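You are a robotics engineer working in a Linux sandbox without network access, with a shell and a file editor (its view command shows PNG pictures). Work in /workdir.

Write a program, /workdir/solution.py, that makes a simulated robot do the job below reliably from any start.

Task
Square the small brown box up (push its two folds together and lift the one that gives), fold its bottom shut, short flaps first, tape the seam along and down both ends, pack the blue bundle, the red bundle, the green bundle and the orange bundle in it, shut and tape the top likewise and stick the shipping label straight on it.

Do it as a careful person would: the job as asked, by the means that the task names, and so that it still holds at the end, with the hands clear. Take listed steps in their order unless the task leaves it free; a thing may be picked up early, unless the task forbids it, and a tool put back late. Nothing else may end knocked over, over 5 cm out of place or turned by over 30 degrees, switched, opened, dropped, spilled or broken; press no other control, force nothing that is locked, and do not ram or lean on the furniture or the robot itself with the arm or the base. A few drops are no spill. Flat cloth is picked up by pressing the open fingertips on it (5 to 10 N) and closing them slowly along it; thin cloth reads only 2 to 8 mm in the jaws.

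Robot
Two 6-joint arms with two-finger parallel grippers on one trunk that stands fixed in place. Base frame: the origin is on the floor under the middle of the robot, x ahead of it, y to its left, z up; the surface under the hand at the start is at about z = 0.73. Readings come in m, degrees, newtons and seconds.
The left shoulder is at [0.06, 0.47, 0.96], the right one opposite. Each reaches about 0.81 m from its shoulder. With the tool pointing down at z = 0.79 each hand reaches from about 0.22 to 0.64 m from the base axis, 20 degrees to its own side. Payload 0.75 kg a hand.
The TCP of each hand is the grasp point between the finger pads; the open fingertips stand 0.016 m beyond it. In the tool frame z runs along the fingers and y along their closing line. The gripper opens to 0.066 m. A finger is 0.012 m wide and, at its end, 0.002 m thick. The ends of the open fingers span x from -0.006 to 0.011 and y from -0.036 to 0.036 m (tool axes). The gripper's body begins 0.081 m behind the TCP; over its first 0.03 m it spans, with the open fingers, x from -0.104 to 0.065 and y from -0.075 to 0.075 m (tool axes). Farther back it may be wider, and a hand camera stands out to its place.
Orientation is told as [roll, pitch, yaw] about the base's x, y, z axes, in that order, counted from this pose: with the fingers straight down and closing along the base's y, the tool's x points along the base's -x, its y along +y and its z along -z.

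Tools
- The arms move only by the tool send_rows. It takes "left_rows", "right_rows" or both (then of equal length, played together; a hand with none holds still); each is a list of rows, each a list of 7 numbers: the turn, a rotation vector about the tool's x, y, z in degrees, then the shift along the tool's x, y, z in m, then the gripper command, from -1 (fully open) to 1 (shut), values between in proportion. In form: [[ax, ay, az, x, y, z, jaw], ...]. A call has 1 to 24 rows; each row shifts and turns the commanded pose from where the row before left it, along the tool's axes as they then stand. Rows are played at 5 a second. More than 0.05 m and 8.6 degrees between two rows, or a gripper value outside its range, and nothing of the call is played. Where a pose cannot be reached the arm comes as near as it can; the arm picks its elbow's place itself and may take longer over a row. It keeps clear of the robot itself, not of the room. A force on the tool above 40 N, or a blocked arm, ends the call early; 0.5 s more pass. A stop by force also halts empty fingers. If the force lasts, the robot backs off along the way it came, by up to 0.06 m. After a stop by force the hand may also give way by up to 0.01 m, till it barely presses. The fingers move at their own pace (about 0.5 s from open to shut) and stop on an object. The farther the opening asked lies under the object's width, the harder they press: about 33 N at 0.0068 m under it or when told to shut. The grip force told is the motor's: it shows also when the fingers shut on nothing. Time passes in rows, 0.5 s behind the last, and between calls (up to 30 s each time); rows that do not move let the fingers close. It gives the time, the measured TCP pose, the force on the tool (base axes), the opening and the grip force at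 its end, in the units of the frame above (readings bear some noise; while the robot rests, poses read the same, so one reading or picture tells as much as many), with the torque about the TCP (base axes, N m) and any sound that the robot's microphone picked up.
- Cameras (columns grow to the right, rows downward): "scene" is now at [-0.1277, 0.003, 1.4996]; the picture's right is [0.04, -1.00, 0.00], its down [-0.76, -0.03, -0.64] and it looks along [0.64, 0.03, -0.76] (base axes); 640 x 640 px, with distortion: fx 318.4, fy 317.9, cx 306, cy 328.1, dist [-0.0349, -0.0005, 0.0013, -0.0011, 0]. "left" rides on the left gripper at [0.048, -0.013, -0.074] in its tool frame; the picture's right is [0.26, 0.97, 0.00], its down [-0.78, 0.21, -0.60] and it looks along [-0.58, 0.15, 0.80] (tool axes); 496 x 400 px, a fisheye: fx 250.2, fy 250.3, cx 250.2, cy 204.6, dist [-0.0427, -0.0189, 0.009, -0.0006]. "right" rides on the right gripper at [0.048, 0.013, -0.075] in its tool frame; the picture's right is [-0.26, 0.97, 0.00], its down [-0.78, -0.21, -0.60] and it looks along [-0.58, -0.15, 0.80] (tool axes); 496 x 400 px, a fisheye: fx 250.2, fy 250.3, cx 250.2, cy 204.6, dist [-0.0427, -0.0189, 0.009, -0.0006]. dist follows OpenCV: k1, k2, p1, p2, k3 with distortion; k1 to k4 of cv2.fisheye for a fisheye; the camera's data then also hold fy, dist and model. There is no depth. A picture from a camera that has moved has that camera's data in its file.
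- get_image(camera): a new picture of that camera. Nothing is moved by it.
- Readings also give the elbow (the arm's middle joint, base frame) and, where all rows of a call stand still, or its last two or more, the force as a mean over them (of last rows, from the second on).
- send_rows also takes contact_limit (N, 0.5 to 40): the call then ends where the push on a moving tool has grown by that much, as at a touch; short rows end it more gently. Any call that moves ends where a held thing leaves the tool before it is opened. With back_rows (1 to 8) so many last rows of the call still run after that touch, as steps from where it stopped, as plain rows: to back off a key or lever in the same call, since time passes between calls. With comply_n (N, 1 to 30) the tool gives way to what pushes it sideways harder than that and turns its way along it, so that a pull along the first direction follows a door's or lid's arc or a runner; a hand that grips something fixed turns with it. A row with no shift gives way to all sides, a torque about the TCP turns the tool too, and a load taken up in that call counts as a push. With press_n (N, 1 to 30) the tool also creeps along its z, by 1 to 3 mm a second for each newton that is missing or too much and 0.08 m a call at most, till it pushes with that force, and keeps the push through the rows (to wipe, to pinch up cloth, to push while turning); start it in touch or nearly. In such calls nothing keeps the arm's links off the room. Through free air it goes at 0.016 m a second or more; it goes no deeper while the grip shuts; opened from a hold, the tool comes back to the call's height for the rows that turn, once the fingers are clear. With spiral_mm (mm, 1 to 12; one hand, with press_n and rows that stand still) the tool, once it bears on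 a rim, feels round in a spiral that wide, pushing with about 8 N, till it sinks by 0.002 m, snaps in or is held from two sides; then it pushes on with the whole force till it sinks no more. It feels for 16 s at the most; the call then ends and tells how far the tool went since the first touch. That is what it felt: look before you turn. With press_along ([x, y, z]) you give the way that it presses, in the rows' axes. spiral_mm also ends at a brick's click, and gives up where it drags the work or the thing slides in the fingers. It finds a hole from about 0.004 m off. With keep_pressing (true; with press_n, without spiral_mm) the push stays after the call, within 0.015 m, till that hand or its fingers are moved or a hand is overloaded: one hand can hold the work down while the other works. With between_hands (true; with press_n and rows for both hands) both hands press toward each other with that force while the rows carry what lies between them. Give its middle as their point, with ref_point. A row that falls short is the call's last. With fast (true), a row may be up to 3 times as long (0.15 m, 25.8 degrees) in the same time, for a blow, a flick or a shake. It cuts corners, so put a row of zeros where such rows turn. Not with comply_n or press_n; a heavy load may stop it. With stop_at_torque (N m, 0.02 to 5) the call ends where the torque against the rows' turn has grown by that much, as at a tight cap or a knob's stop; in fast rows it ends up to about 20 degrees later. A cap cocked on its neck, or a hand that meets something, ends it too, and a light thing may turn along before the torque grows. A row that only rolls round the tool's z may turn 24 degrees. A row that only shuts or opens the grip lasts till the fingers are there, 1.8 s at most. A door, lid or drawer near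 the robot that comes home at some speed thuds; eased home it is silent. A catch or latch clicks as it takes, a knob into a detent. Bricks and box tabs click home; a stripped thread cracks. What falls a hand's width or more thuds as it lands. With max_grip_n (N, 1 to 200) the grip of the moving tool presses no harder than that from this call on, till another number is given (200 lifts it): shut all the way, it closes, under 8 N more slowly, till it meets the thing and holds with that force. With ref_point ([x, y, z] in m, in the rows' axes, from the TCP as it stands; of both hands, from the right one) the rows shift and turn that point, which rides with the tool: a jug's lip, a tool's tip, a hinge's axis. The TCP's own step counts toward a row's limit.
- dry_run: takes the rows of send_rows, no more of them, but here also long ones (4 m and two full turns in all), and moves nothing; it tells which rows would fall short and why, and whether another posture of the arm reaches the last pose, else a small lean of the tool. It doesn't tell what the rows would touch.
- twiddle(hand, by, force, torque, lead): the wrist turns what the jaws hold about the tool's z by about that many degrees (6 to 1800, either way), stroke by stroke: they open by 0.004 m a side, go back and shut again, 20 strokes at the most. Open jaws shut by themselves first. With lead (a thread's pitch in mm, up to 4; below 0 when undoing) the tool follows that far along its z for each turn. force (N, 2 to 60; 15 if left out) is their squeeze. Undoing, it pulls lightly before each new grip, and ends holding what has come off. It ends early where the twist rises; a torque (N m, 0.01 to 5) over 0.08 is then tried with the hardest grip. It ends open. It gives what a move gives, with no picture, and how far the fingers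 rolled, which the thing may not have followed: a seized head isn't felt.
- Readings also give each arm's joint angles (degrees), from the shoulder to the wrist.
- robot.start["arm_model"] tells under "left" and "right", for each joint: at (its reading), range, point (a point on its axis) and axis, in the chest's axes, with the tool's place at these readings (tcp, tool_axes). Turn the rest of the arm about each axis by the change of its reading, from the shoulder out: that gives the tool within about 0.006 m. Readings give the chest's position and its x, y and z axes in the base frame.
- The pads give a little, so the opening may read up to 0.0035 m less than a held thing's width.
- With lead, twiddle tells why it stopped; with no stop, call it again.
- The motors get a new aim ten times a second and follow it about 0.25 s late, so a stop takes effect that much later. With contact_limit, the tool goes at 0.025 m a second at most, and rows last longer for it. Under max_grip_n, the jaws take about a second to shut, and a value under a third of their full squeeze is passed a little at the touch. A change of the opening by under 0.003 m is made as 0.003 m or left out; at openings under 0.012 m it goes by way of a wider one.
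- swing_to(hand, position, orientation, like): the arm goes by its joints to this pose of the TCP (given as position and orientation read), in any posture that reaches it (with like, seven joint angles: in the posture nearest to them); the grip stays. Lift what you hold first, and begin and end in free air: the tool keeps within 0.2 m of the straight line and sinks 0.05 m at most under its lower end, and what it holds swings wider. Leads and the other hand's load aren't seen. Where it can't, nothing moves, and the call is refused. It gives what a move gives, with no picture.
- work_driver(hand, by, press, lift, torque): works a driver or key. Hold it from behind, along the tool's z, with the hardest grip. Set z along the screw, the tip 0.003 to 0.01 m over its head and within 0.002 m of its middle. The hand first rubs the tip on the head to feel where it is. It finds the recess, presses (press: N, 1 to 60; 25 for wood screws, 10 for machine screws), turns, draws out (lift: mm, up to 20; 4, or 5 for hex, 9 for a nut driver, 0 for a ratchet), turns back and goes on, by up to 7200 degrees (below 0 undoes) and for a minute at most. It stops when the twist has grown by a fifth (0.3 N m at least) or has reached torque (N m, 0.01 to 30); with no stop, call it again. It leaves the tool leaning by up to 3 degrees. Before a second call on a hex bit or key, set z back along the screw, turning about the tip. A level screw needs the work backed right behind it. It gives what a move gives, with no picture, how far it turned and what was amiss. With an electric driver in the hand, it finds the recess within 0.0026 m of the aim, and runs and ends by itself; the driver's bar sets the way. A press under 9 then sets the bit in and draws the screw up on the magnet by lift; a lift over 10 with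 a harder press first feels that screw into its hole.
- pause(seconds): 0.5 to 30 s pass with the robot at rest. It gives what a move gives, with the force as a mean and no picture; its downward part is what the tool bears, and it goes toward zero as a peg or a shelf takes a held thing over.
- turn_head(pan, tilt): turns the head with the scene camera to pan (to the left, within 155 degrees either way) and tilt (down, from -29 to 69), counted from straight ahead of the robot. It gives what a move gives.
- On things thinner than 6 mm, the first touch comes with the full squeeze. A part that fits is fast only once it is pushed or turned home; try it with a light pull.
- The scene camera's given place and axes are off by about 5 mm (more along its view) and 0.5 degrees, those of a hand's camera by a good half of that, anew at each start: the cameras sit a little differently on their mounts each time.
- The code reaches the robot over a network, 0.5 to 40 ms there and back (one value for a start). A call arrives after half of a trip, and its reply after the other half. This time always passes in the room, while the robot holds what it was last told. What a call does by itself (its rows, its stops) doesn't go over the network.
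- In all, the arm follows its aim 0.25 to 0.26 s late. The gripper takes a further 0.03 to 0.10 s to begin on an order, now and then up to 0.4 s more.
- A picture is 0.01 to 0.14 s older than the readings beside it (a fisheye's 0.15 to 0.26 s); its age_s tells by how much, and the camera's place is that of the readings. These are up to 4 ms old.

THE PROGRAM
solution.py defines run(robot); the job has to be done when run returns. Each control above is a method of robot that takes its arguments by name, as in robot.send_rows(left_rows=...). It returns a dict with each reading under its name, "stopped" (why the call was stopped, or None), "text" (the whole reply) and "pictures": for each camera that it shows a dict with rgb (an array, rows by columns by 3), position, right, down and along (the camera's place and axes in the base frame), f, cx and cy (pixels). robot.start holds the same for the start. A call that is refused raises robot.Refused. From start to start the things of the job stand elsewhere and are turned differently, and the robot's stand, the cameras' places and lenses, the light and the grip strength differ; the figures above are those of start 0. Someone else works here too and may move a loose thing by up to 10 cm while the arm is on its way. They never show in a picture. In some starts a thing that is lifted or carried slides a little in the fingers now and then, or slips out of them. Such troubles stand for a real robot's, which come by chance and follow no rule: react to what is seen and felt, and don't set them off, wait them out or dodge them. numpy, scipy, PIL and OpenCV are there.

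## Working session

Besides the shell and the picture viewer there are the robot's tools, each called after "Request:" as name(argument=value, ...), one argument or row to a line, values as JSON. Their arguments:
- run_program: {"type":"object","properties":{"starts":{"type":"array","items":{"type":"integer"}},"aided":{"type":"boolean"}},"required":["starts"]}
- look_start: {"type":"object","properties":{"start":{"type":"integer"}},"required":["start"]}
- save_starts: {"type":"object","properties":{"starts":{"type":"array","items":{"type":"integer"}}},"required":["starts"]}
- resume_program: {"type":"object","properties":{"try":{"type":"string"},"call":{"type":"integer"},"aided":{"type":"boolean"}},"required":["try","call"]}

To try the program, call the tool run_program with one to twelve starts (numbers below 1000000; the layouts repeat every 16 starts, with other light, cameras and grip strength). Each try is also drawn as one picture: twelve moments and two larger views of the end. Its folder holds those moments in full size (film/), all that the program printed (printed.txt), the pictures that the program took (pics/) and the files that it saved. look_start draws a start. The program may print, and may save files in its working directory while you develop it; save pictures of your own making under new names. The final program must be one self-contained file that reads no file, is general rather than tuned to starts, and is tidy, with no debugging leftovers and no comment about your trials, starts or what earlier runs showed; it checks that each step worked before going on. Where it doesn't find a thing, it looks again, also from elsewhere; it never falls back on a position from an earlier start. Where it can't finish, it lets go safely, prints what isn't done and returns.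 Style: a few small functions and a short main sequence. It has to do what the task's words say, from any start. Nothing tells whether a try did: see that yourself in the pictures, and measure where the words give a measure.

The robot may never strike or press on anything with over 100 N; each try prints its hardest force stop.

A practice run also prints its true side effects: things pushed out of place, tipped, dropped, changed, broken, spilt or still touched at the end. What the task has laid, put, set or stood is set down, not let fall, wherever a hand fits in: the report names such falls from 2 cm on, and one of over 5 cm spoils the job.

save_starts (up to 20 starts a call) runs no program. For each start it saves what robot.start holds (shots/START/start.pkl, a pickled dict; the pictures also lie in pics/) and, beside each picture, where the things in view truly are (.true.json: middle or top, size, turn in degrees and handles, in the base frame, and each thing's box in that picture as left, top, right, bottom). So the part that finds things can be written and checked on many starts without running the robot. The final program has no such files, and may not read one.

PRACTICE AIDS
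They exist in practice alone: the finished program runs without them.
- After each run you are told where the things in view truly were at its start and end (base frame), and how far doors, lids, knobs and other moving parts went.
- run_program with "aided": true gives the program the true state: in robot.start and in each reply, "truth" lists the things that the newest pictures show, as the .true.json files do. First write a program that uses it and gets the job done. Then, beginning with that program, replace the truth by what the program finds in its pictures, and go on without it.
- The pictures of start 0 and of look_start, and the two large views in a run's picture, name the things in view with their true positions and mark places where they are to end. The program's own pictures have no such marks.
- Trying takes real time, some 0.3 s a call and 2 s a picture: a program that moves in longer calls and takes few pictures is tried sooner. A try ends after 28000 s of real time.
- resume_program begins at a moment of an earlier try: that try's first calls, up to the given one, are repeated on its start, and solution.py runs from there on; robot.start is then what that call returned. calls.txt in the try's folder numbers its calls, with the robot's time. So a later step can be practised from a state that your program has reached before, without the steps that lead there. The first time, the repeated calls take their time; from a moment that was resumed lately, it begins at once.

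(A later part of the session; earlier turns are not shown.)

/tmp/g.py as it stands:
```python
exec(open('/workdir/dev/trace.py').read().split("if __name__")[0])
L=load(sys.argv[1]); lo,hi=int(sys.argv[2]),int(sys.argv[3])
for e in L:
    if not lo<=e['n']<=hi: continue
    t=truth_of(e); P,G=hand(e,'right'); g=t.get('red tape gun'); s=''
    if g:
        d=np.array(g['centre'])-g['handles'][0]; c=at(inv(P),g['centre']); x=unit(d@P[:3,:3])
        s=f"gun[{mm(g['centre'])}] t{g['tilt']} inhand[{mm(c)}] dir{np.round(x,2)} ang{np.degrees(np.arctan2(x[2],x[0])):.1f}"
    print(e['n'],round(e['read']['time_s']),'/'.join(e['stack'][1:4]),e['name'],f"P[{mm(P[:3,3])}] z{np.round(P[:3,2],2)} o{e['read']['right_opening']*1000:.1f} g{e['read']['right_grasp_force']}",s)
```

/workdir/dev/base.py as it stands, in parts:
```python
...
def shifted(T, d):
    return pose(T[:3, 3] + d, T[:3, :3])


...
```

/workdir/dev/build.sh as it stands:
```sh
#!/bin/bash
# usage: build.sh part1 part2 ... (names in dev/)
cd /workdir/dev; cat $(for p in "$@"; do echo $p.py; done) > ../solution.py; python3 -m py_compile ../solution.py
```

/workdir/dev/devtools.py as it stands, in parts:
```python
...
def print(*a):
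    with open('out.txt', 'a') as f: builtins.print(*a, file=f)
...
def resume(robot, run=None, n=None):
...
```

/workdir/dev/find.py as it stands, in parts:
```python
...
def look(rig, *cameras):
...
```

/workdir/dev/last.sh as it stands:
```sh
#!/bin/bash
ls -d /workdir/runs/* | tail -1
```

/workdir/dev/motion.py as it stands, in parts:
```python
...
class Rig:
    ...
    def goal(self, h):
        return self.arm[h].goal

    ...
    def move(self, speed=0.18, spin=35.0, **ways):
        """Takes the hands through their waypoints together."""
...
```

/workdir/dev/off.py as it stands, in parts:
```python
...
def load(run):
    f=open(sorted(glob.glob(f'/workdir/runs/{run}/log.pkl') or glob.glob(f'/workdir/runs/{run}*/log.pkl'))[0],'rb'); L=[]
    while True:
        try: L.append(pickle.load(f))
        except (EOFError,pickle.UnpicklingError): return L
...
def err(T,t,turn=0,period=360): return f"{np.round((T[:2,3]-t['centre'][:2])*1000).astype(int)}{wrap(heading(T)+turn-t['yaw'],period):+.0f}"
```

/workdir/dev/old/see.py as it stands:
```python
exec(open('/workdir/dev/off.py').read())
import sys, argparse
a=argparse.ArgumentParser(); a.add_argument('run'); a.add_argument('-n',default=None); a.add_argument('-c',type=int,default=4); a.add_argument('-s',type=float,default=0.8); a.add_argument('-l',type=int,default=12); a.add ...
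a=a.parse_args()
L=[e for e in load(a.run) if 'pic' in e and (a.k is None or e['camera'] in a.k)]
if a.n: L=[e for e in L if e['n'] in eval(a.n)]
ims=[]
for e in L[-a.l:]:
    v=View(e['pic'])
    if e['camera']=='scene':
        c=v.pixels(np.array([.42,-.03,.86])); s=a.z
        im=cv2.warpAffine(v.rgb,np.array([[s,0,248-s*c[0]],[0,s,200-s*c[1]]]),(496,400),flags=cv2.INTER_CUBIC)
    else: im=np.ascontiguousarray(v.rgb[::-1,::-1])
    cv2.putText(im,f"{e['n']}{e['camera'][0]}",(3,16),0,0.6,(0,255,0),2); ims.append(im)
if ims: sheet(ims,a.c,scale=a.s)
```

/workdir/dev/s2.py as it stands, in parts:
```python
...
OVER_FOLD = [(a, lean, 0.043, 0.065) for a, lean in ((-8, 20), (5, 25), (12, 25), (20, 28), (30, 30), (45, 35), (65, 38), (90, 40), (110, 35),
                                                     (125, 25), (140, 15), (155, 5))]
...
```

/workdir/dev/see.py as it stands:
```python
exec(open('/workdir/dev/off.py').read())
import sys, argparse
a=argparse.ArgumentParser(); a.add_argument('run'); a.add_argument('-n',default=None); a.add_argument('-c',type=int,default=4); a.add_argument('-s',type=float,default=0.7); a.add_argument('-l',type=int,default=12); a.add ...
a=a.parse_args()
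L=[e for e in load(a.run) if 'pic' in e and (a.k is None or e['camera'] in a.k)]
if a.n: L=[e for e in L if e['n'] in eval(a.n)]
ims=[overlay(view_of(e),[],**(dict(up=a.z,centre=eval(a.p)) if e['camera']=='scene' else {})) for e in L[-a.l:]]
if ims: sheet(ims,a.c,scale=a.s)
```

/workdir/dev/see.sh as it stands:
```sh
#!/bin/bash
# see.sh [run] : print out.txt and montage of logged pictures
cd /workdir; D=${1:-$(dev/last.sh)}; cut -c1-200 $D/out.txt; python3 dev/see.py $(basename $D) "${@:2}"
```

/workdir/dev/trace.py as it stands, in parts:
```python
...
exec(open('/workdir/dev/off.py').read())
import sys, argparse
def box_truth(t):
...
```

Request:
run_program(
  starts=[15,3,11,0],
  aided=true,
)

```text
start 15: the program ran to its end; ended at 185 s after 161 calls; force stops 0; side effects: none; picture: runs/072_start15/film.png
truly, at the start (base frame, m): small brown box middle [0.446, 0.022, 0.732], turned -90.0 degrees; blue bundle middle [0.291, 0.351, 0.78], turned -101.0 degrees; small brown box inside top [0.391, 0.022, 0.816], turned -90.0 degrees; red bundle middle [0.411, 0.281, 0.78], turned -86.0 degrees; green bundle middle [0.484, 0.33, 0.78], turned -79.0 degrees; orange bundle middle [0.586, 0.354, 0.78], turned 112.0 degrees; shipping label middle [0.521, -0.34, 0.805], turned -90.0 degrees; small brown box left bottom flap middle [0.347, 0.05, 0.739], turned to 0.0 degrees (shut 90.0, open 0.0); small brown box front bottom flap middle [0.343, 0.022, 0.732], turned to 0.0 degrees (shut 90.0, open 0.0); small brown box left wall middle [0.446, 0.05, 0.739], turned to 2.0 degrees (shut 90.0, open 0.0); small brown box back bottom flap middle [0.343, -0.142, 0.741], turned to 0.0 degrees (shut 90.0, open 0.0); small brown box back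 wall middle [0.446, -0.142, 0.741], turned to 178.0 degrees (shut 90.0, open 0.0); small brown box left top flap middle [0.545, 0.05, 0.739], turned to 0.0 degrees (shut 90.0, open 0.0); small brown box front top flap middle [0.549, 0.022, 0.732], turned to 0.0 degrees (shut 90.0, open 0.0); small brown box back top flap middle [0.549, -0.142, 0.741], turned to 0.0 degrees (shut 90.0, open 0.0); leaflet middle [0.735, -0.06, 0.863], turned -90.0 degrees
truly, at the end (base frame, m): small brown box middle [0.411, -0.132, 0.732], turned -89.0 degrees; blue bundle middle [0.291, 0.351, 0.78], turned -101.0 degrees; small brown box inside top [0.356, -0.133, 0.816], turned -89.0 degrees; red bundle middle [0.408, 0.341, 0.78], turned -86.0 degrees; green bundle middle [0.484, 0.33, 0.78], turned -79.0 degrees; orange bundle middle [0.586, 0.354, 0.78], turned 112.0 degrees; shipping label middle [0.521, -0.34, 0.805], turned -90.0 degrees; small brown box left bottom flap middle [0.31, -0.02, 0.816], turned to 0.0 degrees (shut 90.0, open 0.0); small brown box right bottom flap middle [0.314, -0.244, 0.816], turned to -0.0 degrees (shut 90.0, open 0.0); small brown box left wall middle [0.409, -0.018, 0.816], turned to 91.6 degrees (shut 90.0, open 0.0); small brown box right wall middle [0.413, -0.242, 0.816], turned to 91.6 degrees (shut 90.0, open 0.0); small brown box back bottom flap middle [0.308, -0.129, 0.9], turned to 0.0 degrees (shut 90.0, open 0.0); small brown box front bottom flap middle [0.308, -0.134, 0.732], turned to 0.0 degrees (shut 90.0, open 0.0); small brown box back wall middle [0.411, -0.127, 0.9], turned to 88.4 degrees (shut 90.0, open 0.0); small brown box left top flap middle [0.507, -0.016, 0.816], turned to 0.0 degrees (shut 90.0, open 0.0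); small brown box right top flap middle [0.511, -0.24, 0.816], turned to -0.0 degrees (shut 90.0, open 0.0)
truly, parts that move: small brown box left bottom flap turns from 90 (shut) to 0 (open) degrees: 0 at the start, 0 to 0 on the way, 0 at the end; small brown box front bottom flap turns from 90 (shut) to 0 (open) degrees: 0 at the start, 0 to 0 on the way, 0 at the end; small brown box left wall turns from 90 (shut) to 0 (open) degrees: 2 at the start, 2 to 135 on the way, 91.6 at the end; small brown box back bottom flap turns from 90 (shut) to 0 (open) degrees: 0 at the start, 0 to 0 on the way, 0 at the end; small brown box back wall turns from 90 (shut) to 0 (open) degrees: 178 at the start, 45 to 178 on the way, 88.4 at the end; small brown box left top flap turns from 90 (shut) to 0 (open) degrees: 0 at the start, 0 to 0 on the way, 0 at the end; small brown box front top flap turns from 90 (shut) to 0 (open) degrees: 0 at the start, 0 to 0.2 on the way, 0.2 at the end; small brown box back top flap turns from 90 (shut) to 0 (open) degrees: 0 at the start, 0 to 0 on the way, 0 at the end

start 3: the program ran to its end; ended at 406 s after 322 calls; force stops 0; side effects: none; picture: runs/072_start3/film.png
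truly, at the start (base frame, m): small brown box middle [0.446, 0.072, 0.732], turned -90.0 degrees; blue bundle middle [0.28, 0.12, 0.78], turned 89.0 degrees; small brown box inside top [0.391, 0.072, 0.816], turned -90.0 degrees; red bundle middle [0.352, 0.299, 0.78], turned -39.0 degrees; green bundle middle [0.505, 0.282, 0.78], turned -95.0 degrees; orange bundle middle [0.636, 0.353, 0.78], turned -141.0 degrees; shipping label middle [0.391, -0.267, 0.805], turned -105.0 degrees; small brown box back bottom flap middle [0.343, -0.092, 0.741], turned to 0.0 degrees (shut 90.0, open 0.0); small brown box back wall middle [0.446, -0.092, 0.741], turned to 178.0 degrees (shut 90.0, open 0.0); small brown box front bottom flap middle [0.343, 0.072, 0.732], turned to 0.0 degrees (shut 90.0, open 0.0); small brown box left bottom flap middle [0.347, 0.1, 0.739], turned to 0.0 degrees (shut 90.0, open 0.0); label feeder middle [0.416, -0.274, 0.767], turned -105.0 degrees; small brown box left wall middle [0.446, 0.1, 0.739], turned to 2.0 degrees (shut 90.0, open 0.0); small brown box back top flap middle [0.549, -0.092, 0.741], turned to 0.0 degrees (shut 90.0, open 0.0); small brown box front top flap middle [0.549, 0.072, 0.732], turned to 0.0 degrees (shut 90.0, open 0.0); small brown box left top flap middle [0.545, 0.1, 0.739], turned to 0.0 degrees (shut 90.0, open 0.0)
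truly, at the end (base frame, m): small brown box middle [0.332, -0.146, 0.874], turned -36.0 degrees; blue bundle middle [0.279, 0.363, 0.78], turned 89.0 degrees; small brown box inside top [0.381, -0.078, 0.929], turned -36.0 degrees; red bundle middle [0.411, 0.425, 0.78], turned -39.0 degrees; green bundle middle [0.528, 0.416, 0.78], turned -95.0 degrees; orange bundle middle [0.636, 0.353, 0.78], turned -141.0 degrees; shipping label middle [0.391, -0.267, 0.805], turned -105.0 degrees; red tape gun middle [0.485, -0.442, 0.759], turned 1.0 degrees; label feeder middle [0.416, -0.274, 0.767], turned -105.0 degrees; small brown box right wall middle [0.473, -0.144, 0.874], turned to 89.1 degrees (shut 90.0, open 0.0); small brown box right top flap middle [0.473, -0.145, 0.775], turned to -0.0 degrees (shut 90.0, open 0.0); small brown box front top flap middle [0.333, -0.145, 0.771], turned to 1.9 degrees (shut 90.0, open 0.0); small brown box right bottom flap middle [0.439, -0.119, 0.93], turned to 91.5 degrees (shut 90.0, open 0.0); small brown box front bottom flap middle [0.352, -0.119, 0.96], turned to 53.4 degrees (shut 90.0, open 0.0); small brown box back bottom flap middle [0.413, -0.038, 0.96], turned to 53.4 degrees (shut 90.0, open 0.0); small brown box back wall middle [0.433, -0.011, 0.874], turned to 90.9 degrees (shut 90.0, open 0.0)
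truly, parts that move: small brown box back bottom flap turns from 90 (shut) to 0 (open) degrees: 0 at the start, 0 to 90.4 on the way, 53.4 at the end; small brown box back wall turns from 90 (shut) to 0 (open) degrees: 178 at the start, 45 to 178 on the way, 90.9 at the end; small brown box front bottom flap turns from 90 (shut) to 0 (open) degrees: 0 at the start, 0 to 90.4 on the way, 53.4 at the end; small brown box left bottom flap turns from 90 (shut) to 0 (open) degrees: 0 at the start, -1.4 to 148.9 on the way, 90.7 at the end; small brown box left wall turns from 90 (shut) to 0 (open) degrees: 2 at the start, 2 to 135 on the way, 89.1 at the end; small brown box back top flap turns from 90 (shut) to 0 (open) degrees: 0 at the start, -0.3 to 1.6 on the way, 0 at the end; small brown box front top flap turns from 90 (shut) to 0 (open) degrees: 0 at the start, 0 to 3.6 on the way, 1.9 at the end; small brown box left top flap turns from 90 (shut) to 0 (open) degrees: 0 at the start, 0 to 0 on the way, 0 at the end

start 11: the program ran to its end; ended at 379 s after 344 calls; force stops 0; side effects: ship left bottom is still touched; ship right bottom is still touched; ship back bottom is still touched; ship front bottom is still touched; picture: runs/072_start11/film.png
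truly, at the start (base frame, m): blue bundle middle [0.311, 0.423, 0.78], turned 71.0 degrees; small brown box inside top [0.395, 0.153, 0.816], turned -91.0 degrees; red bundle middle [0.414, 0.355, 0.78], turned -113.0 degrees; green bundle middle [0.507, 0.4, 0.78], turned -96.0 degrees; orange bundle middle [0.643, 0.45, 0.78], turned 106.0 degrees; shipping label middle [0.534, -0.215, 0.805], turned -87.0 degrees; small brown box back bottom flap middle [0.345, -0.012, 0.741], turned to 0.0 degrees (shut 90.0, open 0.0); small brown box front bottom flap middle [0.347, 0.153, 0.732], turned to 0.0 degrees (shut 90.0, open 0.0); small brown box left bottom flap middle [0.352, 0.181, 0.739], turned to 0.0 degrees (shut 90.0, open 0.0); small brown box back wall middle [0.447, -0.013, 0.741], turned to 178.0 degrees (shut 90.0, open 0.0); small brown box left wall middle [0.45, 0.179, 0.739], turned to 2.0 degrees (shut 90.0, open 0.0); small brown box back top flap middle [0.55, -0.015, 0.741], turned to 0.0 degrees (shut 90.0, open 0.0); small brown box front top flap middle [0.553, 0.15, 0.732], turned to 0.0 degrees (shut 90.0, open 0.0); small brown box left top flap middle [0.549, 0.178, 0.739], turned to 0.0 degrees (shut 90.0, open 0.0); label feeder middle [0.56, -0.214, 0.767], turned -87.0 degrees
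truly, at the end (base frame, m): small brown box middle [0.316, -0.14, 0.874], turned -39.0 degrees; blue bundle middle [0.311, 0.423, 0.78], turned 71.0 degrees; small brown box inside top [0.368, -0.075, 0.928], turned -39.0 degrees; red bundle middle [0.415, 0.464, 0.78], turned -112.0 degrees; green bundle middle [0.506, 0.413, 0.78], turned -96.0 degrees; orange bundle middle [0.643, 0.45, 0.78], turned 106.0 degrees; shipping label middle [0.534, -0.215, 0.805], turned -87.0 degrees; small brown box right bottom flap middle [0.441, -0.132, 0.896], turned to 146.0 degrees (shut 90.0, open 0.0); small brown box left bottom flap middle [0.31, -0.03, 0.906], turned to 125.5 degrees (shut 90.0, open 0.0); small brown box right wall middle [0.459, -0.147, 0.874], turned to 87.1 degrees (shut 90.0, open 0.0); small brown box left wall middle [0.284, -0.007, 0.874], turned to 87.1 degrees (shut 90.0, open 0.0); small brown box back wall middle [0.427, -0.014, 0.874], turned to 92.9 degrees (shut 90.0, open 0.0); small brown box back bottom flap middle [0.425, -0.016, 0.976], turned to 4.5 degrees (shut 90.0, open 0.0); small brown box front bottom flap middle [0.319, -0.136, 0.976], turned to 8.2 degrees (shut 90.0, open 0.0); small brown box right top flap middle [0.459, -0.147, 0.775], turned to -0.0 degrees (shut 90.0, open 0.0); small brown box left top flap middle [0.284, -0.007, 0.775], turned to 0.0 degrees (shut 90.0, open 0.0)
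truly, parts that move: small brown box back bottom flap turns from 90 (shut) to 0 (open) degrees: 0 at the start, 0 to 4.5 on the way, 4.5 at the end; small brown box front bottom flap turns from 90 (shut) to 0 (open) degrees: 0 at the start, 0 to 8.2 on the way, 8.2 at the end; small brown box left bottom flap turns from 90 (shut) to 0 (open) degrees: 0 at the start, -1 to 125.5 on the way, 125.5 at the end; small brown box back wall turns from 90 (shut) to 0 (open) degrees: 178 at the start, 45 to 178 on the way, 92.9 at the end; small brown box left wall turns from 90 (shut) to 0 (open) degrees: 2 at the start, 2 to 135 on the way, 87.1 at the end; small brown box back top flap turns from 90 (shut) to 0 (open) degrees: 0 at the start, 0 to 0.2 on the way, 0.2 at the end; small brown box front top flap turns from 90 (shut) to 0 (open) degrees: 0 at the start, 0 to 1.2 on the way, 1.2 at the end; small brown box left top flap turns from 90 (shut) to 0 (open) degrees: 0 at the start, 0 to 0 on the way, 0 at the end

start 0: the program ran to its end; ended at 286 s after 261 calls; force stops 0; side effects: ship left bottom is still touched; ship right bottom is still touched; ship back bottom is still touched; ship front bottom is still touched; picture: runs/072_start0/film.png
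truly, at the start (base frame, m): small brown box middle [0.374, -0.004, 0.732], turned -67.0 degrees; blue bundle middle [0.308, 0.216, 0.78], turned -81.0 degrees; small brown box inside top [0.324, -0.025, 0.816], turned -67.0 degrees; red bundle middle [0.46, 0.269, 0.78], turned 17.0 degrees; green bundle middle [0.622, 0.327, 0.78], turned 106.0 degrees; orange bundle middle [0.476, 0.171, 0.78], turned -3.0 degrees; shipping label middle [0.463, -0.37, 0.805], turned -90.0 degrees; small brown box left wall middle [0.364, 0.022, 0.739], turned to 2.0 degrees (shut 90.0, open 0.0); small brown box left bottom flap middle [0.273, -0.017, 0.739], turned to 0.0 degrees (shut 90.0, open 0.0); small brown box front bottom flap middle [0.28, -0.044, 0.732], turned to 0.0 degrees (shut 90.0, open 0.0); small brown box back wall middle [0.439, -0.155, 0.741], turned to 178.0 degrees (shut 90.0, open 0.0); small brown box back bottom flap middle [0.345, -0.196, 0.741], turned to 0.0 degrees (shut 90.0, open 0.0); small brown box left top flap middle [0.454, 0.061, 0.739], turned to 0.0 degrees (shut 90.0, open 0.0); small brown box front top flap middle [0.469, 0.037, 0.732], turned to 0.0 degrees (shut 90.0, open 0.0); small brown box back top flap middle [0.534, -0.115, 0.741], turned to 0.0 degrees (shut 90.0, open 0.0); leaflet middle [0.71, -0.115, 0.863], turned -88.0 degrees
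truly, at the end (base frame, m): small brown box middle [0.348, -0.143, 0.874], turned -40.0 degrees; blue bundle middle [0.286, 0.263, 0.78], turned -96.0 degrees; small brown box inside top [0.403, -0.079, 0.928], turned -40.0 degrees; red bundle middle [0.457, 0.343, 0.78], turned 17.0 degrees; green bundle middle [0.622, 0.327, 0.78], turned 106.0 degrees; orange bundle middle [0.591, 0.195, 0.78], turned -3.0 degrees; shipping label middle [0.463, -0.37, 0.805], turned -90.0 degrees; small brown box left bottom flap middle [0.338, -0.025, 0.896], turned to 146.1 degrees (shut 90.0, open 0.0); small brown box right bottom flap middle [0.468, -0.133, 0.903], turned to 131.2 degrees (shut 90.0, open 0.0); small brown box left wall middle [0.321, -0.009, 0.874], turned to 87.1 degrees (shut 90.0, open 0.0); small brown box right wall middle [0.491, -0.155, 0.874], turned to 87.1 degrees (shut 90.0, open 0.0); small brown box back wall middle [0.464, -0.021, 0.874], turned to 92.9 degrees (shut 90.0, open 0.0); small brown box back bottom flap middle [0.459, -0.026, 0.976], turned to 10.7 degrees (shut 90.0, open 0.0); small brown box front bottom flap middle [0.351, -0.141, 0.976], turned to 4.5 degrees (shut 90.0, open 0.0); small brown box left top flap middle [0.321, -0.009, 0.775], turned to 0.0 degrees (shut 90.0, open 0.0); small brown box right top flap middle [0.491, -0.155, 0.775], turned to 0.2 degrees (shut 90.0, open 0.0)
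truly, parts that move: small brown box left wall turns from 90 (shut) to 0 (open) degrees: 2 at the start, 2 to 135 on the way, 87.1 at the end; small brown box left bottom flap turns from 90 (shut) to 0 (open) degrees: 0 at the start, -0.2 to 146.1 on the way, 146.1 at the end; small brown box front bottom flap turns from 90 (shut) to 0 (open) degrees: 0 at the start, 0 to 4.5 on the way, 4.5 at the end; small brown box back wall turns from 90 (shut) to 0 (open) degrees: 178 at the start, 45 to 178 on the way, 92.9 at the end; small brown box back bottom flap turns from 90 (shut) to 0 (open) degrees: 0 at the start, 0 to 10.7 on the way, 10.7 at the end; small brown box left top flap turns from 90 (shut) to 0 (open) degrees: 0 at the start, 0 to 0 on the way, 0 at the end; small brown box front top flap turns from 90 (shut) to 0 (open) degrees: 0 at the start, 0 to 1.3 on the way, 1.3 at the end; small brown box back top flap turns from 90 (shut) to 0 (open) degrees: 0 at the start, 0 to 0.1 on the way, 0.1 at the end
```

```bash
cd /workdir; sed -i 's/^import sys, argparse/import sys, argparse, warnings; warnings.simplefilter("ignore")/' dev/trace.py; for s in 15 3 11 0; do echo "== $s"; cut -c1-300 runs/072_start$s/out.txt; done; python3 dev/trace.py 072_start11 -f push_flaps -t Fq| cut -c1-200;  python3 dev/trace.py 072_start0 -f push_flaps -t Fq| cut -c1-200; python3 dev/trace.py 072_start3 -f push_flaps -t Fq | head -13| cut -c1-200
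```

```text
== 15
   NOTE 161 stand_up/move/_played right hand out of reach, : row 6 (row 6: the arm would meet the robot's body; short by 0.009 m and 0.0 degrees)
EXC Failed('a pose is out of reach') <- run:1570 stand_up:1083 move:352 _played:1543 play:330 halt:337
== 3
   STOP 322 tape_seam/take_gun/move stopped in row 9 (right hand): the held thing left the tool; the commanded pose 
EXC Failed('stopped in row 9 (right hand): the held thing left the tool; the commanded pose is now the measured one') <- run:1572 tape_seam:1384 take_gun:1318 move:352 _played:1543 play:330 halt:337
== 11
EXC Failed('a flap is stuck') <- run:1571 shut_bottom:1228 push_flaps:1211
== 0
EXC Failed('a flap is stuck') <- run:1571 shut_bottom:1228 push_flaps:1211
== 072_start11 344 calls 379.1 s
333 shut_bottom/push_flaps box[372 -85 874] az146 th89  L[-0 -1 3]F[  4 -11   2]q[ 72  27  63 -20  75 127] R[3 -1 -1]F[12  7  3]q[ 30  32  54  23  94 151]
334 shut_bottom/push_flaps box[373 -85 874] az146 th89 l3 r3 L[-0 1 1]F[ 3 -9  2]q[ 72  26  65 -23  70 128] R[1 -1 -1]F[-4 -3  0]q[ 29  33  54  28  96 150]
335 shut_bottom/push_flaps box[371 -83 875] az146 th88 l13 r10 L[0 -0 -0]F[-5  7  0]q[ 72  28  63 -23  71 127] R[-0 1 -1]F[14  4  2]q[ 30  32  56  28  95 151]
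336 shut_bottom/push_flaps box[370 -83 875] az146 th88 l22 r16 L[1 1 -1]F[  0 -10   4]q[ 72  27  64 -25  67 129] R[-0 -0 -0]F[ 2 -4  1]q[ 30  32  57  30  96 150]
337 shut_bottom/push_flaps box[371 -83 874] az146 th88 l31 r26 L[1 0 -1]F[-3  2  5]q[ 72  28  65 -27  65 129] R[2 -1 -1]F[13  4  3]q[ 30  32  59  32  95 150]
338 shut_bottom/push_flaps box[369 -82 874] az145 th88 l48 r43 L[1 1 -3]F[ 1 -9  5]q[ 72  28  69 -31  58 133] R[0 0 -1]F[4 0 4]q[ 30  33  61  36  95 149]
339 shut_bottom/push_flaps box[369 -83 874] az145 th88 l67 r64 L[-2 0 -2]F[-2  0  5]q[ 72  29  71 -35  52 136] R[1 -0 -0]F[4 0 6]q[ 31  33  65  39  93 146]
340 shut_bottom/push_flaps box[369 -83 874] az145 th88 l93 r93 L[-2 1 -3]F[ 0 -2  6]q[ 72  31  75 -39  46 141] R[1 -0 -0]F[2 0 6]q[ 31  34  68  40  90 143]
341 shut_bottom/push_flaps box[369 -83 874] az145 th88 l112 r112 L[-3 1 -1]F[-4 10  4]q[ 71  34  72 -34  49 137] R[1 -1 3]F[7 5 3]q[ 32  34  72  37  84 143]
342 shut_bottom/push_flaps box[371 -84 874] az142 th87 b2 f2 l114 r128 L[5 -1 13]F[-3  8 10]q[ 69  39  63 -23  59 128] R[8 -8 11]F[ 4 -1 10]q[ 35  31  77  29  75 146]
343 shut_bottom/push_flaps box[372 -81 874] az141 th87 b3 f7 l117 r137 L[14 -1 23]F[ 3  4 13]q[ 68  44  54 -16  71 123] R[9 -3 20]F[ 2  2 14]q[ 37  29  80  20  68 150]
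344 shut_bottom/push_flaps box[371 -77 874] az141 th87 b4 f8 l126 r146 L[20 -1 26]F[ 4  2 14]q[ 67  51  43 -10  83 120] R[4 6 28]F[ 0  3 21]q[ 40  28  83  10  61 157]
== 072_start0 261 calls 286.2 s
250 shut_bottom/push_flaps box[389 -83 874] az145 th90  L[3 1 2]F[  5 -11   2]q[ 68  26  64 -10  71 126] R[-0 -0 3]F[13  7  2]q[ 28  33  53  27  92 157]
251 shut_bottom/push_flaps box[388 -84 874] az146 th89 l5 r4 L[1 2 1]F[  3 -10   3]q[ 68  25  66 -14  66 128] R[1 -2 1]F[-5 -4  1]q[ 28  33  53  31  94 156]
252 shut_bottom/push_flaps box[388 -84 874] az146 th88 l12 r12 L[-0 0 0]F[-8 11 -2]q[ 67  27  64 -13  67 127] R[1 0 1]F[16  4  3]q[ 29  32  55  31  93 157]
253 shut_bottom/push_flaps box[387 -84 874] az146 th88 l22 r19 L[-0 -0 0]F[ 0 -9  3]q[ 68  26  66 -16  63 128] R[0 -1 2]F[ 6 -2  2]q[ 29  33  55  34  93 156]
254 shut_bottom/push_flaps box[386 -84 874] az146 th88 l33 r28 L[-0 -1 -1]F[-2  0  6]q[ 67  27  66 -17  60 129] R[1 -1 2]F[15  3  5]q[ 29  32  57  36  93 156]
255 shut_bottom/push_flaps box[386 -84 874] az146 th88 l50 r48 L[1 -1 -3]F[ 1 -8  5]q[ 68  27  70 -22  53 133] R[-2 1 -1]F[4 0 6]q[ 29  33  59  40  93 155]
256 shut_bottom/push_flaps box[386 -84 874] az146 th88 l69 r71 L[-2 0 -2]F[-2  1  5]q[ 67  28  72 -25  48 136] R[-1 1 -3]F[4 0 5]q[ 29  34  63  42  90 152]
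257 shut_bottom/push_flaps box[386 -84 874] az146 th88 l96 r96 L[-2 0 -3]F[-1 -2  6]q[ 67  30  76 -30  42 140] R[1 -1 -2]F[2 2 6]q[ 29  35  67  44  87 149]
258 shut_bottom/push_flaps box[386 -84 874] az146 th88 l113 r111 L[-3 1 -0]F[-4  8  5]q[ 66  33  73 -24  44 136] R[3 -4 6]F[8 4 8]q[ 30  34  71  40  81 149]
259 shut_bottom/push_flaps box[394 -84 874] az141 th87 b5 f3 l124 r112 L[5 4 8]F[-6 12  8]q[ 65  38  64 -14  55 127] R[4 -3 18]F[ 2  2 14]q[ 33  31  75  32  73 152]
260 shut_bottom/push_flaps box[402 -84 874] az140 th87 b10 f4 l138 r120 L[5 3 16]F[-6 12 13]q[ 63  43  55  -7  67 122] R[5 1 24]F[ 0  3 16]q[ 36  30  79  23  65 156]
261 shut_bottom/push_flaps box[406 -82 874] az139 th87 b11 f4 l146 r131 L[15 2 25]F[ 0  5 15]q[ 62  49  44  -1  80 119] R[6 3 30]F[ 1  3 19]q[ 39  29  82  13  59 163]
== 072_start3 322 calls 406.0 s
252 shut_bottom/push_flaps box[376 -68 874] az144 th90 r-1 L[0 -1 0]F[  4 -10   3]q[ 68  22  70 -11  71 125] R[1 -2 4]F[12  8  4]q[ 33  36  49  20  95 -23]
253 shut_bottom/push_flaps box[379 -69 874] az144 th90 l4 r4 L[1 0 1]F[  5 -10   0]q[ 68  21  72 -14  66 127] R[0 -0 1]F[-2 -2  1]q[ 32  36  49  24  96 -23]
254 shut_bottom/push_flaps box[377 -68 874] az144 th89 l10 r11 L[-1 1 1]F[-7 10 -1]q[ 68  23  70 -14  66 126] R[-0 0 -1]F[15  6  2]q[ 33  35  50  24  95 -23]
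255 shut_bottom/push_flaps box[376 -67 875] az144 th89 l22 r15 L[-0 1 0]F[-2 -2  2]q[ 68  22  72 -16  63 127] R[-0 -0 2]F[ 5 -2  2]q[ 33  35  51  27  95 -23]
256 shut_bottom/push_flaps box[376 -68 874] az144 th89 l32 r25 L[1 -1 0]F[-3  1  6]q[ 67  23  72 -18  60 128] R[2 -2 1]F[12  2  3]q[ 33  35  53  29  95 -24]
257 shut_bottom/push_flaps box[376 -66 874] az144 th88 l48 r46 L[1 0 -1]F[-1  0  5]q[ 68  23  76 -23  53 132] R[-1 2 -1]F[4 0 6]q[ 33  36  55  33  94 -25]
258 shut_bottom/push_flaps box[375 -67 874] az143 th89 l70 r68 L[-1 -0 -3]F[0 0 6]q[ 67  25  78 -26  47 135] R[-1 1 -2]F[4 0 5]q[ 33  36  60  36  92 -27]
259 shut_bottom/push_flaps box[374 -68 874] az143 th89 l96 r96 L[-3 0 -4]F[-1  1  5]q[ 67  26  81 -31  41 140] R[-0 -1 -2]F[3 0 5]q[ 34  37  64  38  89 -30]
260 shut_bottom/push_flaps box[375 -68 874] az143 th88 l111 r116 L[-3 -1 2]F[-3  7  4]q[ 67  29  79 -25  44 136] R[2 -3 -0]F[8 7 2]q[ 35  36  68  34  83 -31]
261 shut_bottom/push_flaps box[379 -69 874] az141 th87 b2 l116 r129 L[3 -1 13]F[-4  8 11]q[ 65  34  71 -15  54 127] R[5 -5 5]F[5 5 5]q[ 38  34  72  25  75 -28]
262 shut_bottom/push_flaps box[380 -69 874] az141 th87 b5 l127 r139 L[4 -2 21]F[-5  8 16]q[ 64  39  62  -8  66 121] R[3 -2 10]F[4 6 8]q[ 40  32  75  16  68 -23]
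263 shut_bottom/push_flaps box[385 -74 874] az142 th91 b7 l149 r150 L[3 -3 26]F[-7 14 18]q[ 62  45  53  -2  78 118] R[6 -3 15]F[5 2 8]q[ 43  32  78   5  62 -17]
```

```bash
cd /workdir; python3 /tmp/g.py 072_start3 312 324 | cut -c1-230; python3 - <<'E'
exec(open('/workdir/dev/off.py').read())
L=load('072_start3'); print(L[-1]['read']['text'][-500:]); print(len(L[-1]['args']['right_rows']))
E
ls runs/072_start3 runs/072_start3/film; tail -5 runs/072_start3/calls.txt | cut -c1-200; cat runs/072_start3/printed.txt | tail
```

```text
312 395 take_gun/enter/move send_rows P[469 -449 968] z[ 0.96  0.11 -0.26] o66.1 g0.1 gun[514 -432 759] t0 inhand[-188 -21 100] dir[ 0.27 -0.09  0.96] ang74.4
313 396 take_gun/move/_played send_rows P[471 -450 835] z[ 0.71  0.1  -0.7 ] o66.1 g0.0 gun[514 -432 759] t0 inhand[-23 -12 86] dir[ 0.7  -0.07  0.71] ang45.5
314 397 take_gun/look pause P[471 -450 835] z[ 0.7  0.1 -0.7] o66.1 g0.0 gun[514 -432 759] t0 inhand[-22 -13 86] dir[ 0.7  -0.07  0.71] ang45.3
315 397 take_gun/look get_image P[471 -450 835] z[ 0.7  0.1 -0.7] o66.1 g0.0 gun[514 -432 759] t0 inhand[-22 -13 86] dir[ 0.7  -0.07  0.71] ang45.3
316 397 take_gun/look get_image P[471 -450 835] z[ 0.7  0.1 -0.7] o66.1 g0.0 gun[514 -432 759] t0 inhand[-22 -13 86] dir[ 0.7  -0.07  0.71] ang45.3
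317 400 take_gun/move/_played send_rows P[468 -448 757] z[ 0.7   0.09 -0.7 ] o66.1 g0.2 gun[514 -432 759] t0 inhand[35 -9 32] dir[ 0.7  -0.08  0.71] ang45.2
318 400 take_gun/settle/_played send_rows P[469 -446 755] z[ 0.7  0.1 -0.7] o66.1 g0.0 gun[514 -432 759] t0 inhand[35 -8 30] dir[ 0.7  -0.08  0.71] ang45.2
319 401 take_gun/settle/_played send_rows P[469 -447 755] z[ 0.7   0.09 -0.71] o66.1 g0.1 gun[514 -432 759] t0 inhand[36 -9 30] dir[ 0.7  -0.08  0.71] ang45.1
320 402 take_gun/grip send_rows P[469 -449 755] z[ 0.7   0.09 -0.71] o21.8 g30.9 gun[512 -428 759] t0 inhand[35 -15 29] dir[ 0.7  -0.16  0.7 ] ang45.1
321 403 take_gun/grip send_rows P[469 -449 755] z[ 0.7   0.09 -0.71] o21.8 g30.9 gun[512 -428 759] t0 inhand[35 -15 29] dir[ 0.7  -0.16  0.7 ] ang45.1
322 406 take_gun/move/_played send_rows P[469 -447 847] z[ 0.7  0.1 -0.7] o0.0 g24.0 gun[485 -442 759] t0 inhand[-51 -3 74] dir[ 0.7  -0.07  0.71] ang45.2
 [0.1, 0.1, -1.1]
right_wrist_torque: [0.03, -0.1, 0.01]
right_opening: 0.0
right_grasp_force: 24.0
right_joint angles: [1.6, 10.8, 0.0, 138.3, 157.6, 14.7, 13.6]
right_elbow: [0.174, -0.4672, 1.2441]
right joints allow a turn about the tool's z of: [160.0, -190.0]
chest position: [-0.0001, 0.0, 0.9599]
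chest axes: [[1.0, 0.0, 0.0], [0.0, 1.0, 0.0], [0.0, 0.0, 1.0]]
head pan, tilt: [0.0, 52.0]
stopped in row 9 (right hand): the held thing left the tool; the commanded pose is now the measured one
9
runs/072_start3:
calls.txt
film
film.png
log.pkl
out.txt
pics
printed.txt
solution.py

runs/072_start3/film:
00_0s.png
01_28s.png
02_41s.png
03_66s.png
04_98s.png
05_132s.png
06_151s.png
07_199s.png
08_255s.png
09_339s.png
10_378s.png
11_406s.png
318 400.3 s send_rows
319 401.1 s send_rows
320 402.3 s send_rows
321 403.0 s send_rows
322 406.0 s send_rows
```

```bash
cd /workdir; cat > dev/t2.py <<'E'
@guarded
def run(robot):
    rig, seen = resume(robot,'072',321)
    T = rig.goal('right'); rig.arm['right'].load = 4*Z
    for i in range(1,13):
        rig.move(speed=.05, right=shifted(T, .008*i*Z))
        if i%2==0: look(rig,'right')
E
dev/build.sh base motion vision find s1 s2 devtools t2
```

```text
(no output)
```

Request:
resume_program(
  try="072_start3",
  call=321,
  aided=true,
)

```text
start 3: the program ran to its end; ended at 417 s after 21 calls; force stops 0; side effects: none; picture: runs/073_start3/film.png
truly, at the start (base frame, m): small brown box middle [0.446, 0.072, 0.732], turned -90.0 degrees; blue bundle middle [0.28, 0.12, 0.78], turned 89.0 degrees; small brown box inside top [0.391, 0.072, 0.816], turned -90.0 degrees; red bundle middle [0.352, 0.299, 0.78], turned -39.0 degrees; green bundle middle [0.505, 0.282, 0.78], turned -95.0 degrees; orange bundle middle [0.636, 0.353, 0.78], turned -141.0 degrees; shipping label middle [0.391, -0.267, 0.805], turned -105.0 degrees; small brown box back bottom flap middle [0.343, -0.092, 0.741], turned to 0.0 degrees (shut 90.0, open 0.0); small brown box back wall middle [0.446, -0.092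, 0.741], turned to 178.0 degrees (shut 90.0, open 0.0); small brown box front bottom flap middle [0.343, 0.072, 0.732], turned to 0.0 degrees (shut 90.0, open 0.0); small brown box left bottom flap middle [0.347, 0.1, 0.739], turned to 0.0 degrees (shut 90.0, open 0.0); label feeder middle [0.416, -0.274, 0.767], turned -105.0 degrees; small brown box left wall middle [0.446, 0.1, 0.739], turned to 2.0 degrees (shut 90.0, open 0.0); small brown box back top flap middle [0.549, -0.092, 0.741], turned to 0.0 degrees (shut 90.0, open 0.0); small brown box front top flap middle [0.549, 0.072, 0.732], turned to 0.0 degrees (shut 90.0, open 0.0); small brown box left top flap middle [0.545, 0.1, 0.739], turned to 0.0 degrees (shut 90.0, open 0.0)
truly, at the end (base frame, m): small brown box middle [0.332, -0.146, 0.874], turned -36.0 degrees; blue bundle middle [0.279, 0.363, 0.78], turned 89.0 degrees; red bundle middle [0.411, 0.425, 0.78], turned -39.0 degrees; green bundle middle [0.528, 0.416, 0.78], turned -95.0 degrees; orange bundle middle [0.636, 0.353, 0.78], turned -141.0 degrees; shipping label middle [0.391, -0.267, 0.805], turned -105.0 degrees; red tape gun middle [0.488, -0.446, 0.759], turned 0.0 degrees; label feeder middle [0.416, -0.274, 0.767], turned -105.0 degrees; small brown box right wall middle [0.473, -0.144, 0.874], turned to 89.1 degrees (shut 90.0, open 0.0); small brown box right top flap middle [0.473, -0.145, 0.775], turned to -0.0 degrees (shut 90.0, open 0.0); small brown box front top flap middle [0.333, -0.145, 0.771], turned to 1.9 degrees (shut 90.0, open 0.0); small brown box right bottom flap middle [0.439, -0.119, 0.93], turned to 91.5 degrees (shut 90.0, open 0.0); small brown box front bottom flap middle [0.352, -0.119, 0.96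], turned to 53.4 degrees (shut 90.0, open 0.0); small brown box back bottom flap middle [0.413, -0.038, 0.96], turned to 53.4 degrees (shut 90.0, open 0.0); small brown box back wall middle [0.433, -0.011, 0.874], turned to 90.9 degrees (shut 90.0, open 0.0); small brown box back top flap middle [0.433, -0.011, 0.771], turned to 0.0 degrees (shut 90.0, open 0.0)
truly, parts that move: small brown box back bottom flap turns from 90 (shut) to 0 (open) degrees: 0 at the start, 0 to 90.4 on the way, 53.4 at the end; small brown box back wall turns from 90 (shut) to 0 (open) degrees: 178 at the start, 45 to 178 on the way, 90.9 at the end; small brown box front bottom flap turns from 90 (shut) to 0 (open) degrees: 0 at the start, 0 to 90.4 on the way, 53.4 at the end; small brown box left bottom flap turns from 90 (shut) to 0 (open) degrees: 0 at the start, -1.4 to 148.9 on the way, 90.7 at the end; small brown box left wall turns from 90 (shut) to 0 (open) degrees: 2 at the start, 2 to 135 on the way, 89.1 at the end; small brown box back top flap turns from 90 (shut) to 0 (open) degrees: 0 at the start, -0.3 to 1.6 on the way, 0 at the end; small brown box front top flap turns from 90 (shut) to 0 (open) degrees: 0 at the start, 0 to 6.8 on the way, 1.9 at the end; small brown box left top flap turns from 90 (shut) to 0 (open) degrees: 0 at the start, 0 to 0 on the way, 0 at the end
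```

```bash
cd /workdir; python3 /tmp/g.py 073_start3 321 400 | grep send_rows | cut -c1-200; dev/see.sh "" -l 4 -s .8 -c 4
```

```text
321 403 take_gun/grip send_rows P[469 -449 755] z[ 0.7   0.09 -0.71] o21.8 g30.9 gun[512 -428 759] t0 inhand[35 -15 29] dir[ 0.7  -0.16  0.7 ] ang45.1
322 404 _played/play send_rows P[464 -448 760] z[ 0.69  0.1  -0.72] o21.8 g31.1 gun[507 -426 763] t2 inhand[35 -16 29] dir[ 0.68 -0.17  0.71] ang46.1
323 405 _played/play send_rows P[464 -448 766] z[ 0.69  0.1  -0.72] o21.8 g31.4 gun[507 -426 768] t3 inhand[34 -15 31] dir[ 0.66 -0.17  0.73] ang47.9
326 406 _played/play send_rows P[464 -448 775] z[ 0.69  0.1  -0.72] o21.8 g30.5 gun[508 -426 776] t4 inhand[34 -16 31] dir[ 0.65 -0.19  0.74] ang48.6
327 407 _played/play send_rows P[464 -448 783] z[ 0.69  0.1  -0.72] o21.8 g31.6 gun[508 -426 784] t6 inhand[34 -16 31] dir[ 0.64 -0.18  0.75] ang49.2
330 409 _played/play send_rows P[464 -448 790] z[ 0.69  0.1  -0.72] o21.8 g30.8 gun[509 -426 790] t7 inhand[34 -15 33] dir[ 0.62 -0.18  0.76] ang50.9
331 410 _played/play send_rows P[465 -448 798] z[ 0.69  0.1  -0.72] o21.8 g30.8 gun[509 -426 798] t7 inhand[33 -16 33] dir[ 0.62 -0.19  0.76] ang51.1
334 412 _played/play send_rows P[465 -447 806] z[ 0.69  0.1  -0.72] o21.8 g31.1 gun[509 -425 806] t7 inhand[33 -16 32] dir[ 0.62 -0.18  0.76] ang51.0
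335 412 _played/play send_rows P[465 -447 814] z[ 0.69  0.1  -0.72] o21.8 g30.8 gun[509 -425 814] t7 inhand[33 -15 33] dir[ 0.62 -0.18  0.77] ang51.1
338 414 _played/play send_rows P[465 -447 822] z[ 0.69  0.1  -0.71] o21.8 g31.0 gun[510 -425 822] t7 inhand[34 -16 33] dir[ 0.62 -0.18  0.77] ang51.3
339 415 _played/play send_rows P[467 -447 835] z[ 0.7  0.1 -0.7] o9.8 g0.1 gun[492 -440 771] t11 inhand[-27 -4 63] dir[ 0.63 -0.15  0.77] ang50.7
342 417 _played/play send_rows P[467 -449 836] z[ 0.7   0.09 -0.7 ] o0.0 g24.4 gun[488 -446 759] t0 inhand[-39 0 69] dir[ 0.7  -0.06  0.71] ang45.2
RESUMED 321
   STOP 342 move/_played/play stopped in row 1 (right hand): the held thing left the tool; the commanded pose 
EXC Failed('stopped in row 1 (right hand): the held thing left the tool; the commanded pose is now the measured one') <- run:1570 move:352 _played:1543 play:330 halt:337
```

View /tmp/m.png

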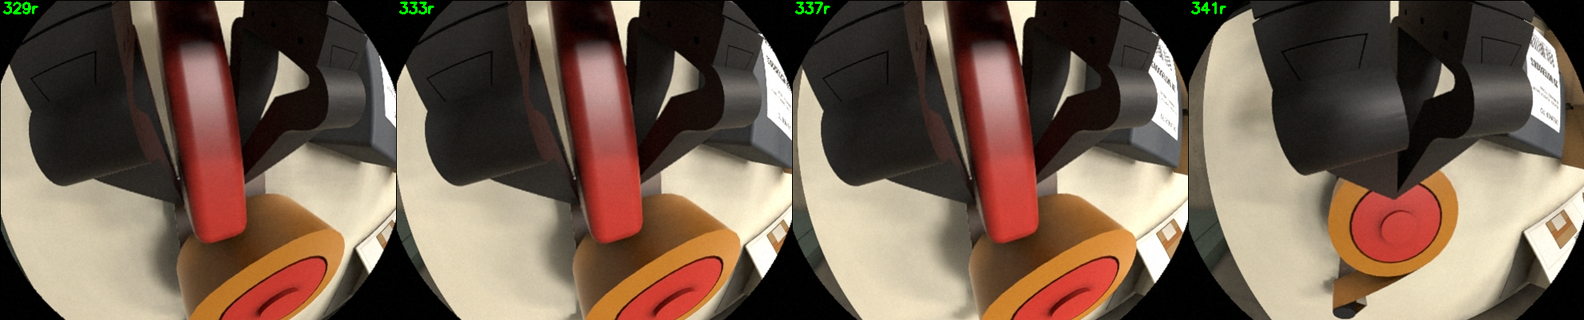

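```bash
cd /workdir
python3 dev/trace.py 071_start10 627 693 -t bo -d 3 | grep -v grip | cut -c1-60,130-220 | head -40; python3 - <<'E'
exec(open('/workdir/dev/off.py').read())
L=load('071_start10')
print([(e['n'],e['camera'][0],e['stack'][1]) for e in L if 'pic' in e and (505<e['n']<545 or 627<e['n']<700 or e['n']>790)])
E
```

```text
== 071_start10 818 calls 943.9 s
631 pack/take_bundle/enter box[362 29 792] az90 th90 f1 L[-19 or[688 216 780]y59
635 pack/take_bundle box[363 29 792] az90 th90 b-2 f1 L[-2 - or[688 216 780]y59
636 pack/take_bundle/settle box[363 29 792] az90 th90 b-2 f1]y-179 or[688 216 780]y59
637 pack/take_bundle/settle box[363 29 792] az90 th90 b-2 f1y-179 or[688 216 780]y59
638 pack/take_bundle/settle box[363 29 792] az90 th90 b-2 f1y-179 or[688 216 780]y59
639 pack/take_bundle box[363 29 792] az90 th90 f1 L[-0 4 2]o8 216 780]y59
642 pack/take_bundle/release box[363 29 792] az90 th90 f1 L[9 or[692 214 780]y59
643 pack/take_bundle/release box[363 29 792] az90 th90 f1 L[9 or[692 214 780]y59
644 pack/take_bundle/release box[363 29 792] az90 th90 b-2 f7]y-179 or[692 214 780]y59
663 pack/take_bundle/enter box[363 29 792] az90 th90 b-2 f1 y-179 or[692 214 780]y59
667 pack/take_bundle box[363 29 792] az90 th90 b-2 f1 L[-0 - or[692 214 780]y59
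668 pack/take_bundle/settle box[363 29 792] az90 th90 b-2 f17]y-179 or[692 214 780]y59
669 pack/take_bundle/settle box[363 29 792] az90 th90 b-2 f1]y-179 or[692 214 780]y59
670 pack/take_bundle/settle box[363 29 792] az90 th90 b-2 f1]y-179 or[692 214 780]y59
671 pack/take_bundle box[363 29 792] az90 th90 f1 L[1 2 4]o6 214 780]y59
674 pack/rise box[363 29 792] az90 th90 f1 L[-1 4 -8]o38 bl[795]y59t8
677 pack/reach_for_box/enter box[362 29 792] az90 th90 b-2 f87]y-179 or[363 47 984]y-50t12
678 pack/reach_for_box/settle box[362 29 792] az90 th90 b-2 87]y-179 or[367 49 987]y-50t13
679 pack/reach_for_box/settle box[362 29 792] az90 th90 b-2 87]y-179 or[365 52 988]y-50t13
680 pack/reach_for_box/settle box[362 29 792] az90 th90 b-2 7]y-179 or[367 49 992]y-50t13
686 pack/_played box[362 29 792] az90 th90 b-2 f1 L[2 -0 3]o9 49 933]y-50t13
687 pack/_played box[362 29 792] az90 th90 b-2 f1 L[1 1 4]o3 53 929]y0t13
688 pack/_played box[362 29 792] az90 th90 b-2 f1 L[1 -0 6]o0 51 896]y0t12
689 pack/_played box[362 29 792] az90 th90 b-2 f1 L[3 -1 5]o2 48 804]y1t12
690 pack/_played box[362 29 792] az90 th90 b-2 f1 L[3 -1 10]61 47 786]y0t12
693 pack/release box[362 29 792] az90 th90 b-1 f1 L[-1 -1 0]61 48 786]y0t11
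[(511, 'l', 'take_bundle'), (512, 's', 'take_bundle'), (525, 's', 'reach_for_box'), (527, 'l', 'look'), (528, 'r', 'look'), (540, 'l', 'look'), (633, 'l', 'take_bundle'), (634, 's', 'take_bundle'), (648, 'l', 'take_bundle'), (651, 'l', 'take_bundle'), (654, 'l', 'take_bundle'), (657, 'l', 'take_bundle'), (659, 's', 'take_bundle'), (665, 'l', 'take_bundle'), (666, 's', 'take_bundle'), (682, 's', 'reach_for_box'), (684, 'l', 'look'), (685, 'r', 'look'), (696, 'l', 'look'), (796, 'r', 'take_gun'), (797, 's', 'take_gun'), (799, 's', 'take_gun'), (803, 'r', 'take_gun'), (806, 'r', 'take_gun'), (809, 'r', 'take_gun'), (813, 'r', 'take_gun'), (816, 'r', 'take_gun'), (818, 's', 'take_gun')]
```

```bash
cd /workdir; dev/see.sh runs/071_start10 -n '[511,525,527,528,633,682,684,685,696,796,803,818]' -s .8 -c 4 -z 2.5 -p .40,0.03,.95 | tail -0; python3 - <<'E'
exec(open('/workdir/dev/off.py').read())
L=load('071_start10')
for e in L:
    if e['n'] in (511,552,595,633,641,665,673):
        s=pickle.loads(e['seen']); T={t['name']:t for t in e['read']['truth']}
        print(e['n'],e['read']['left_opening'],{k:err(v,T[k+' bundle'],0,180) for k,v in s['bundles'].items() if k+' bundle' in T})
E
```

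```text
511 0.0605 {'blue': '[-3  7]+1', 'red': '[-6  1]+0', 'green': '[-7  1]-1', 'orange': '[-8  4]-1'}
552 0.0605 {'red': '[-6  1]+0', 'green': '[-7  1]-1', 'orange': '[-8  4]-1'}
595 0.0605 {'green': '[-7  1]-1', 'orange': '[-8  4]-1'}
633 0.0596 {'orange': '[-8  4]-1'}
641 0.0412 {'orange': '[-11   5]-1'}
665 0.0602 {'orange': '[-8  5]-1'}
673 0.0409 {'orange': '[-13   7]-1'}
```

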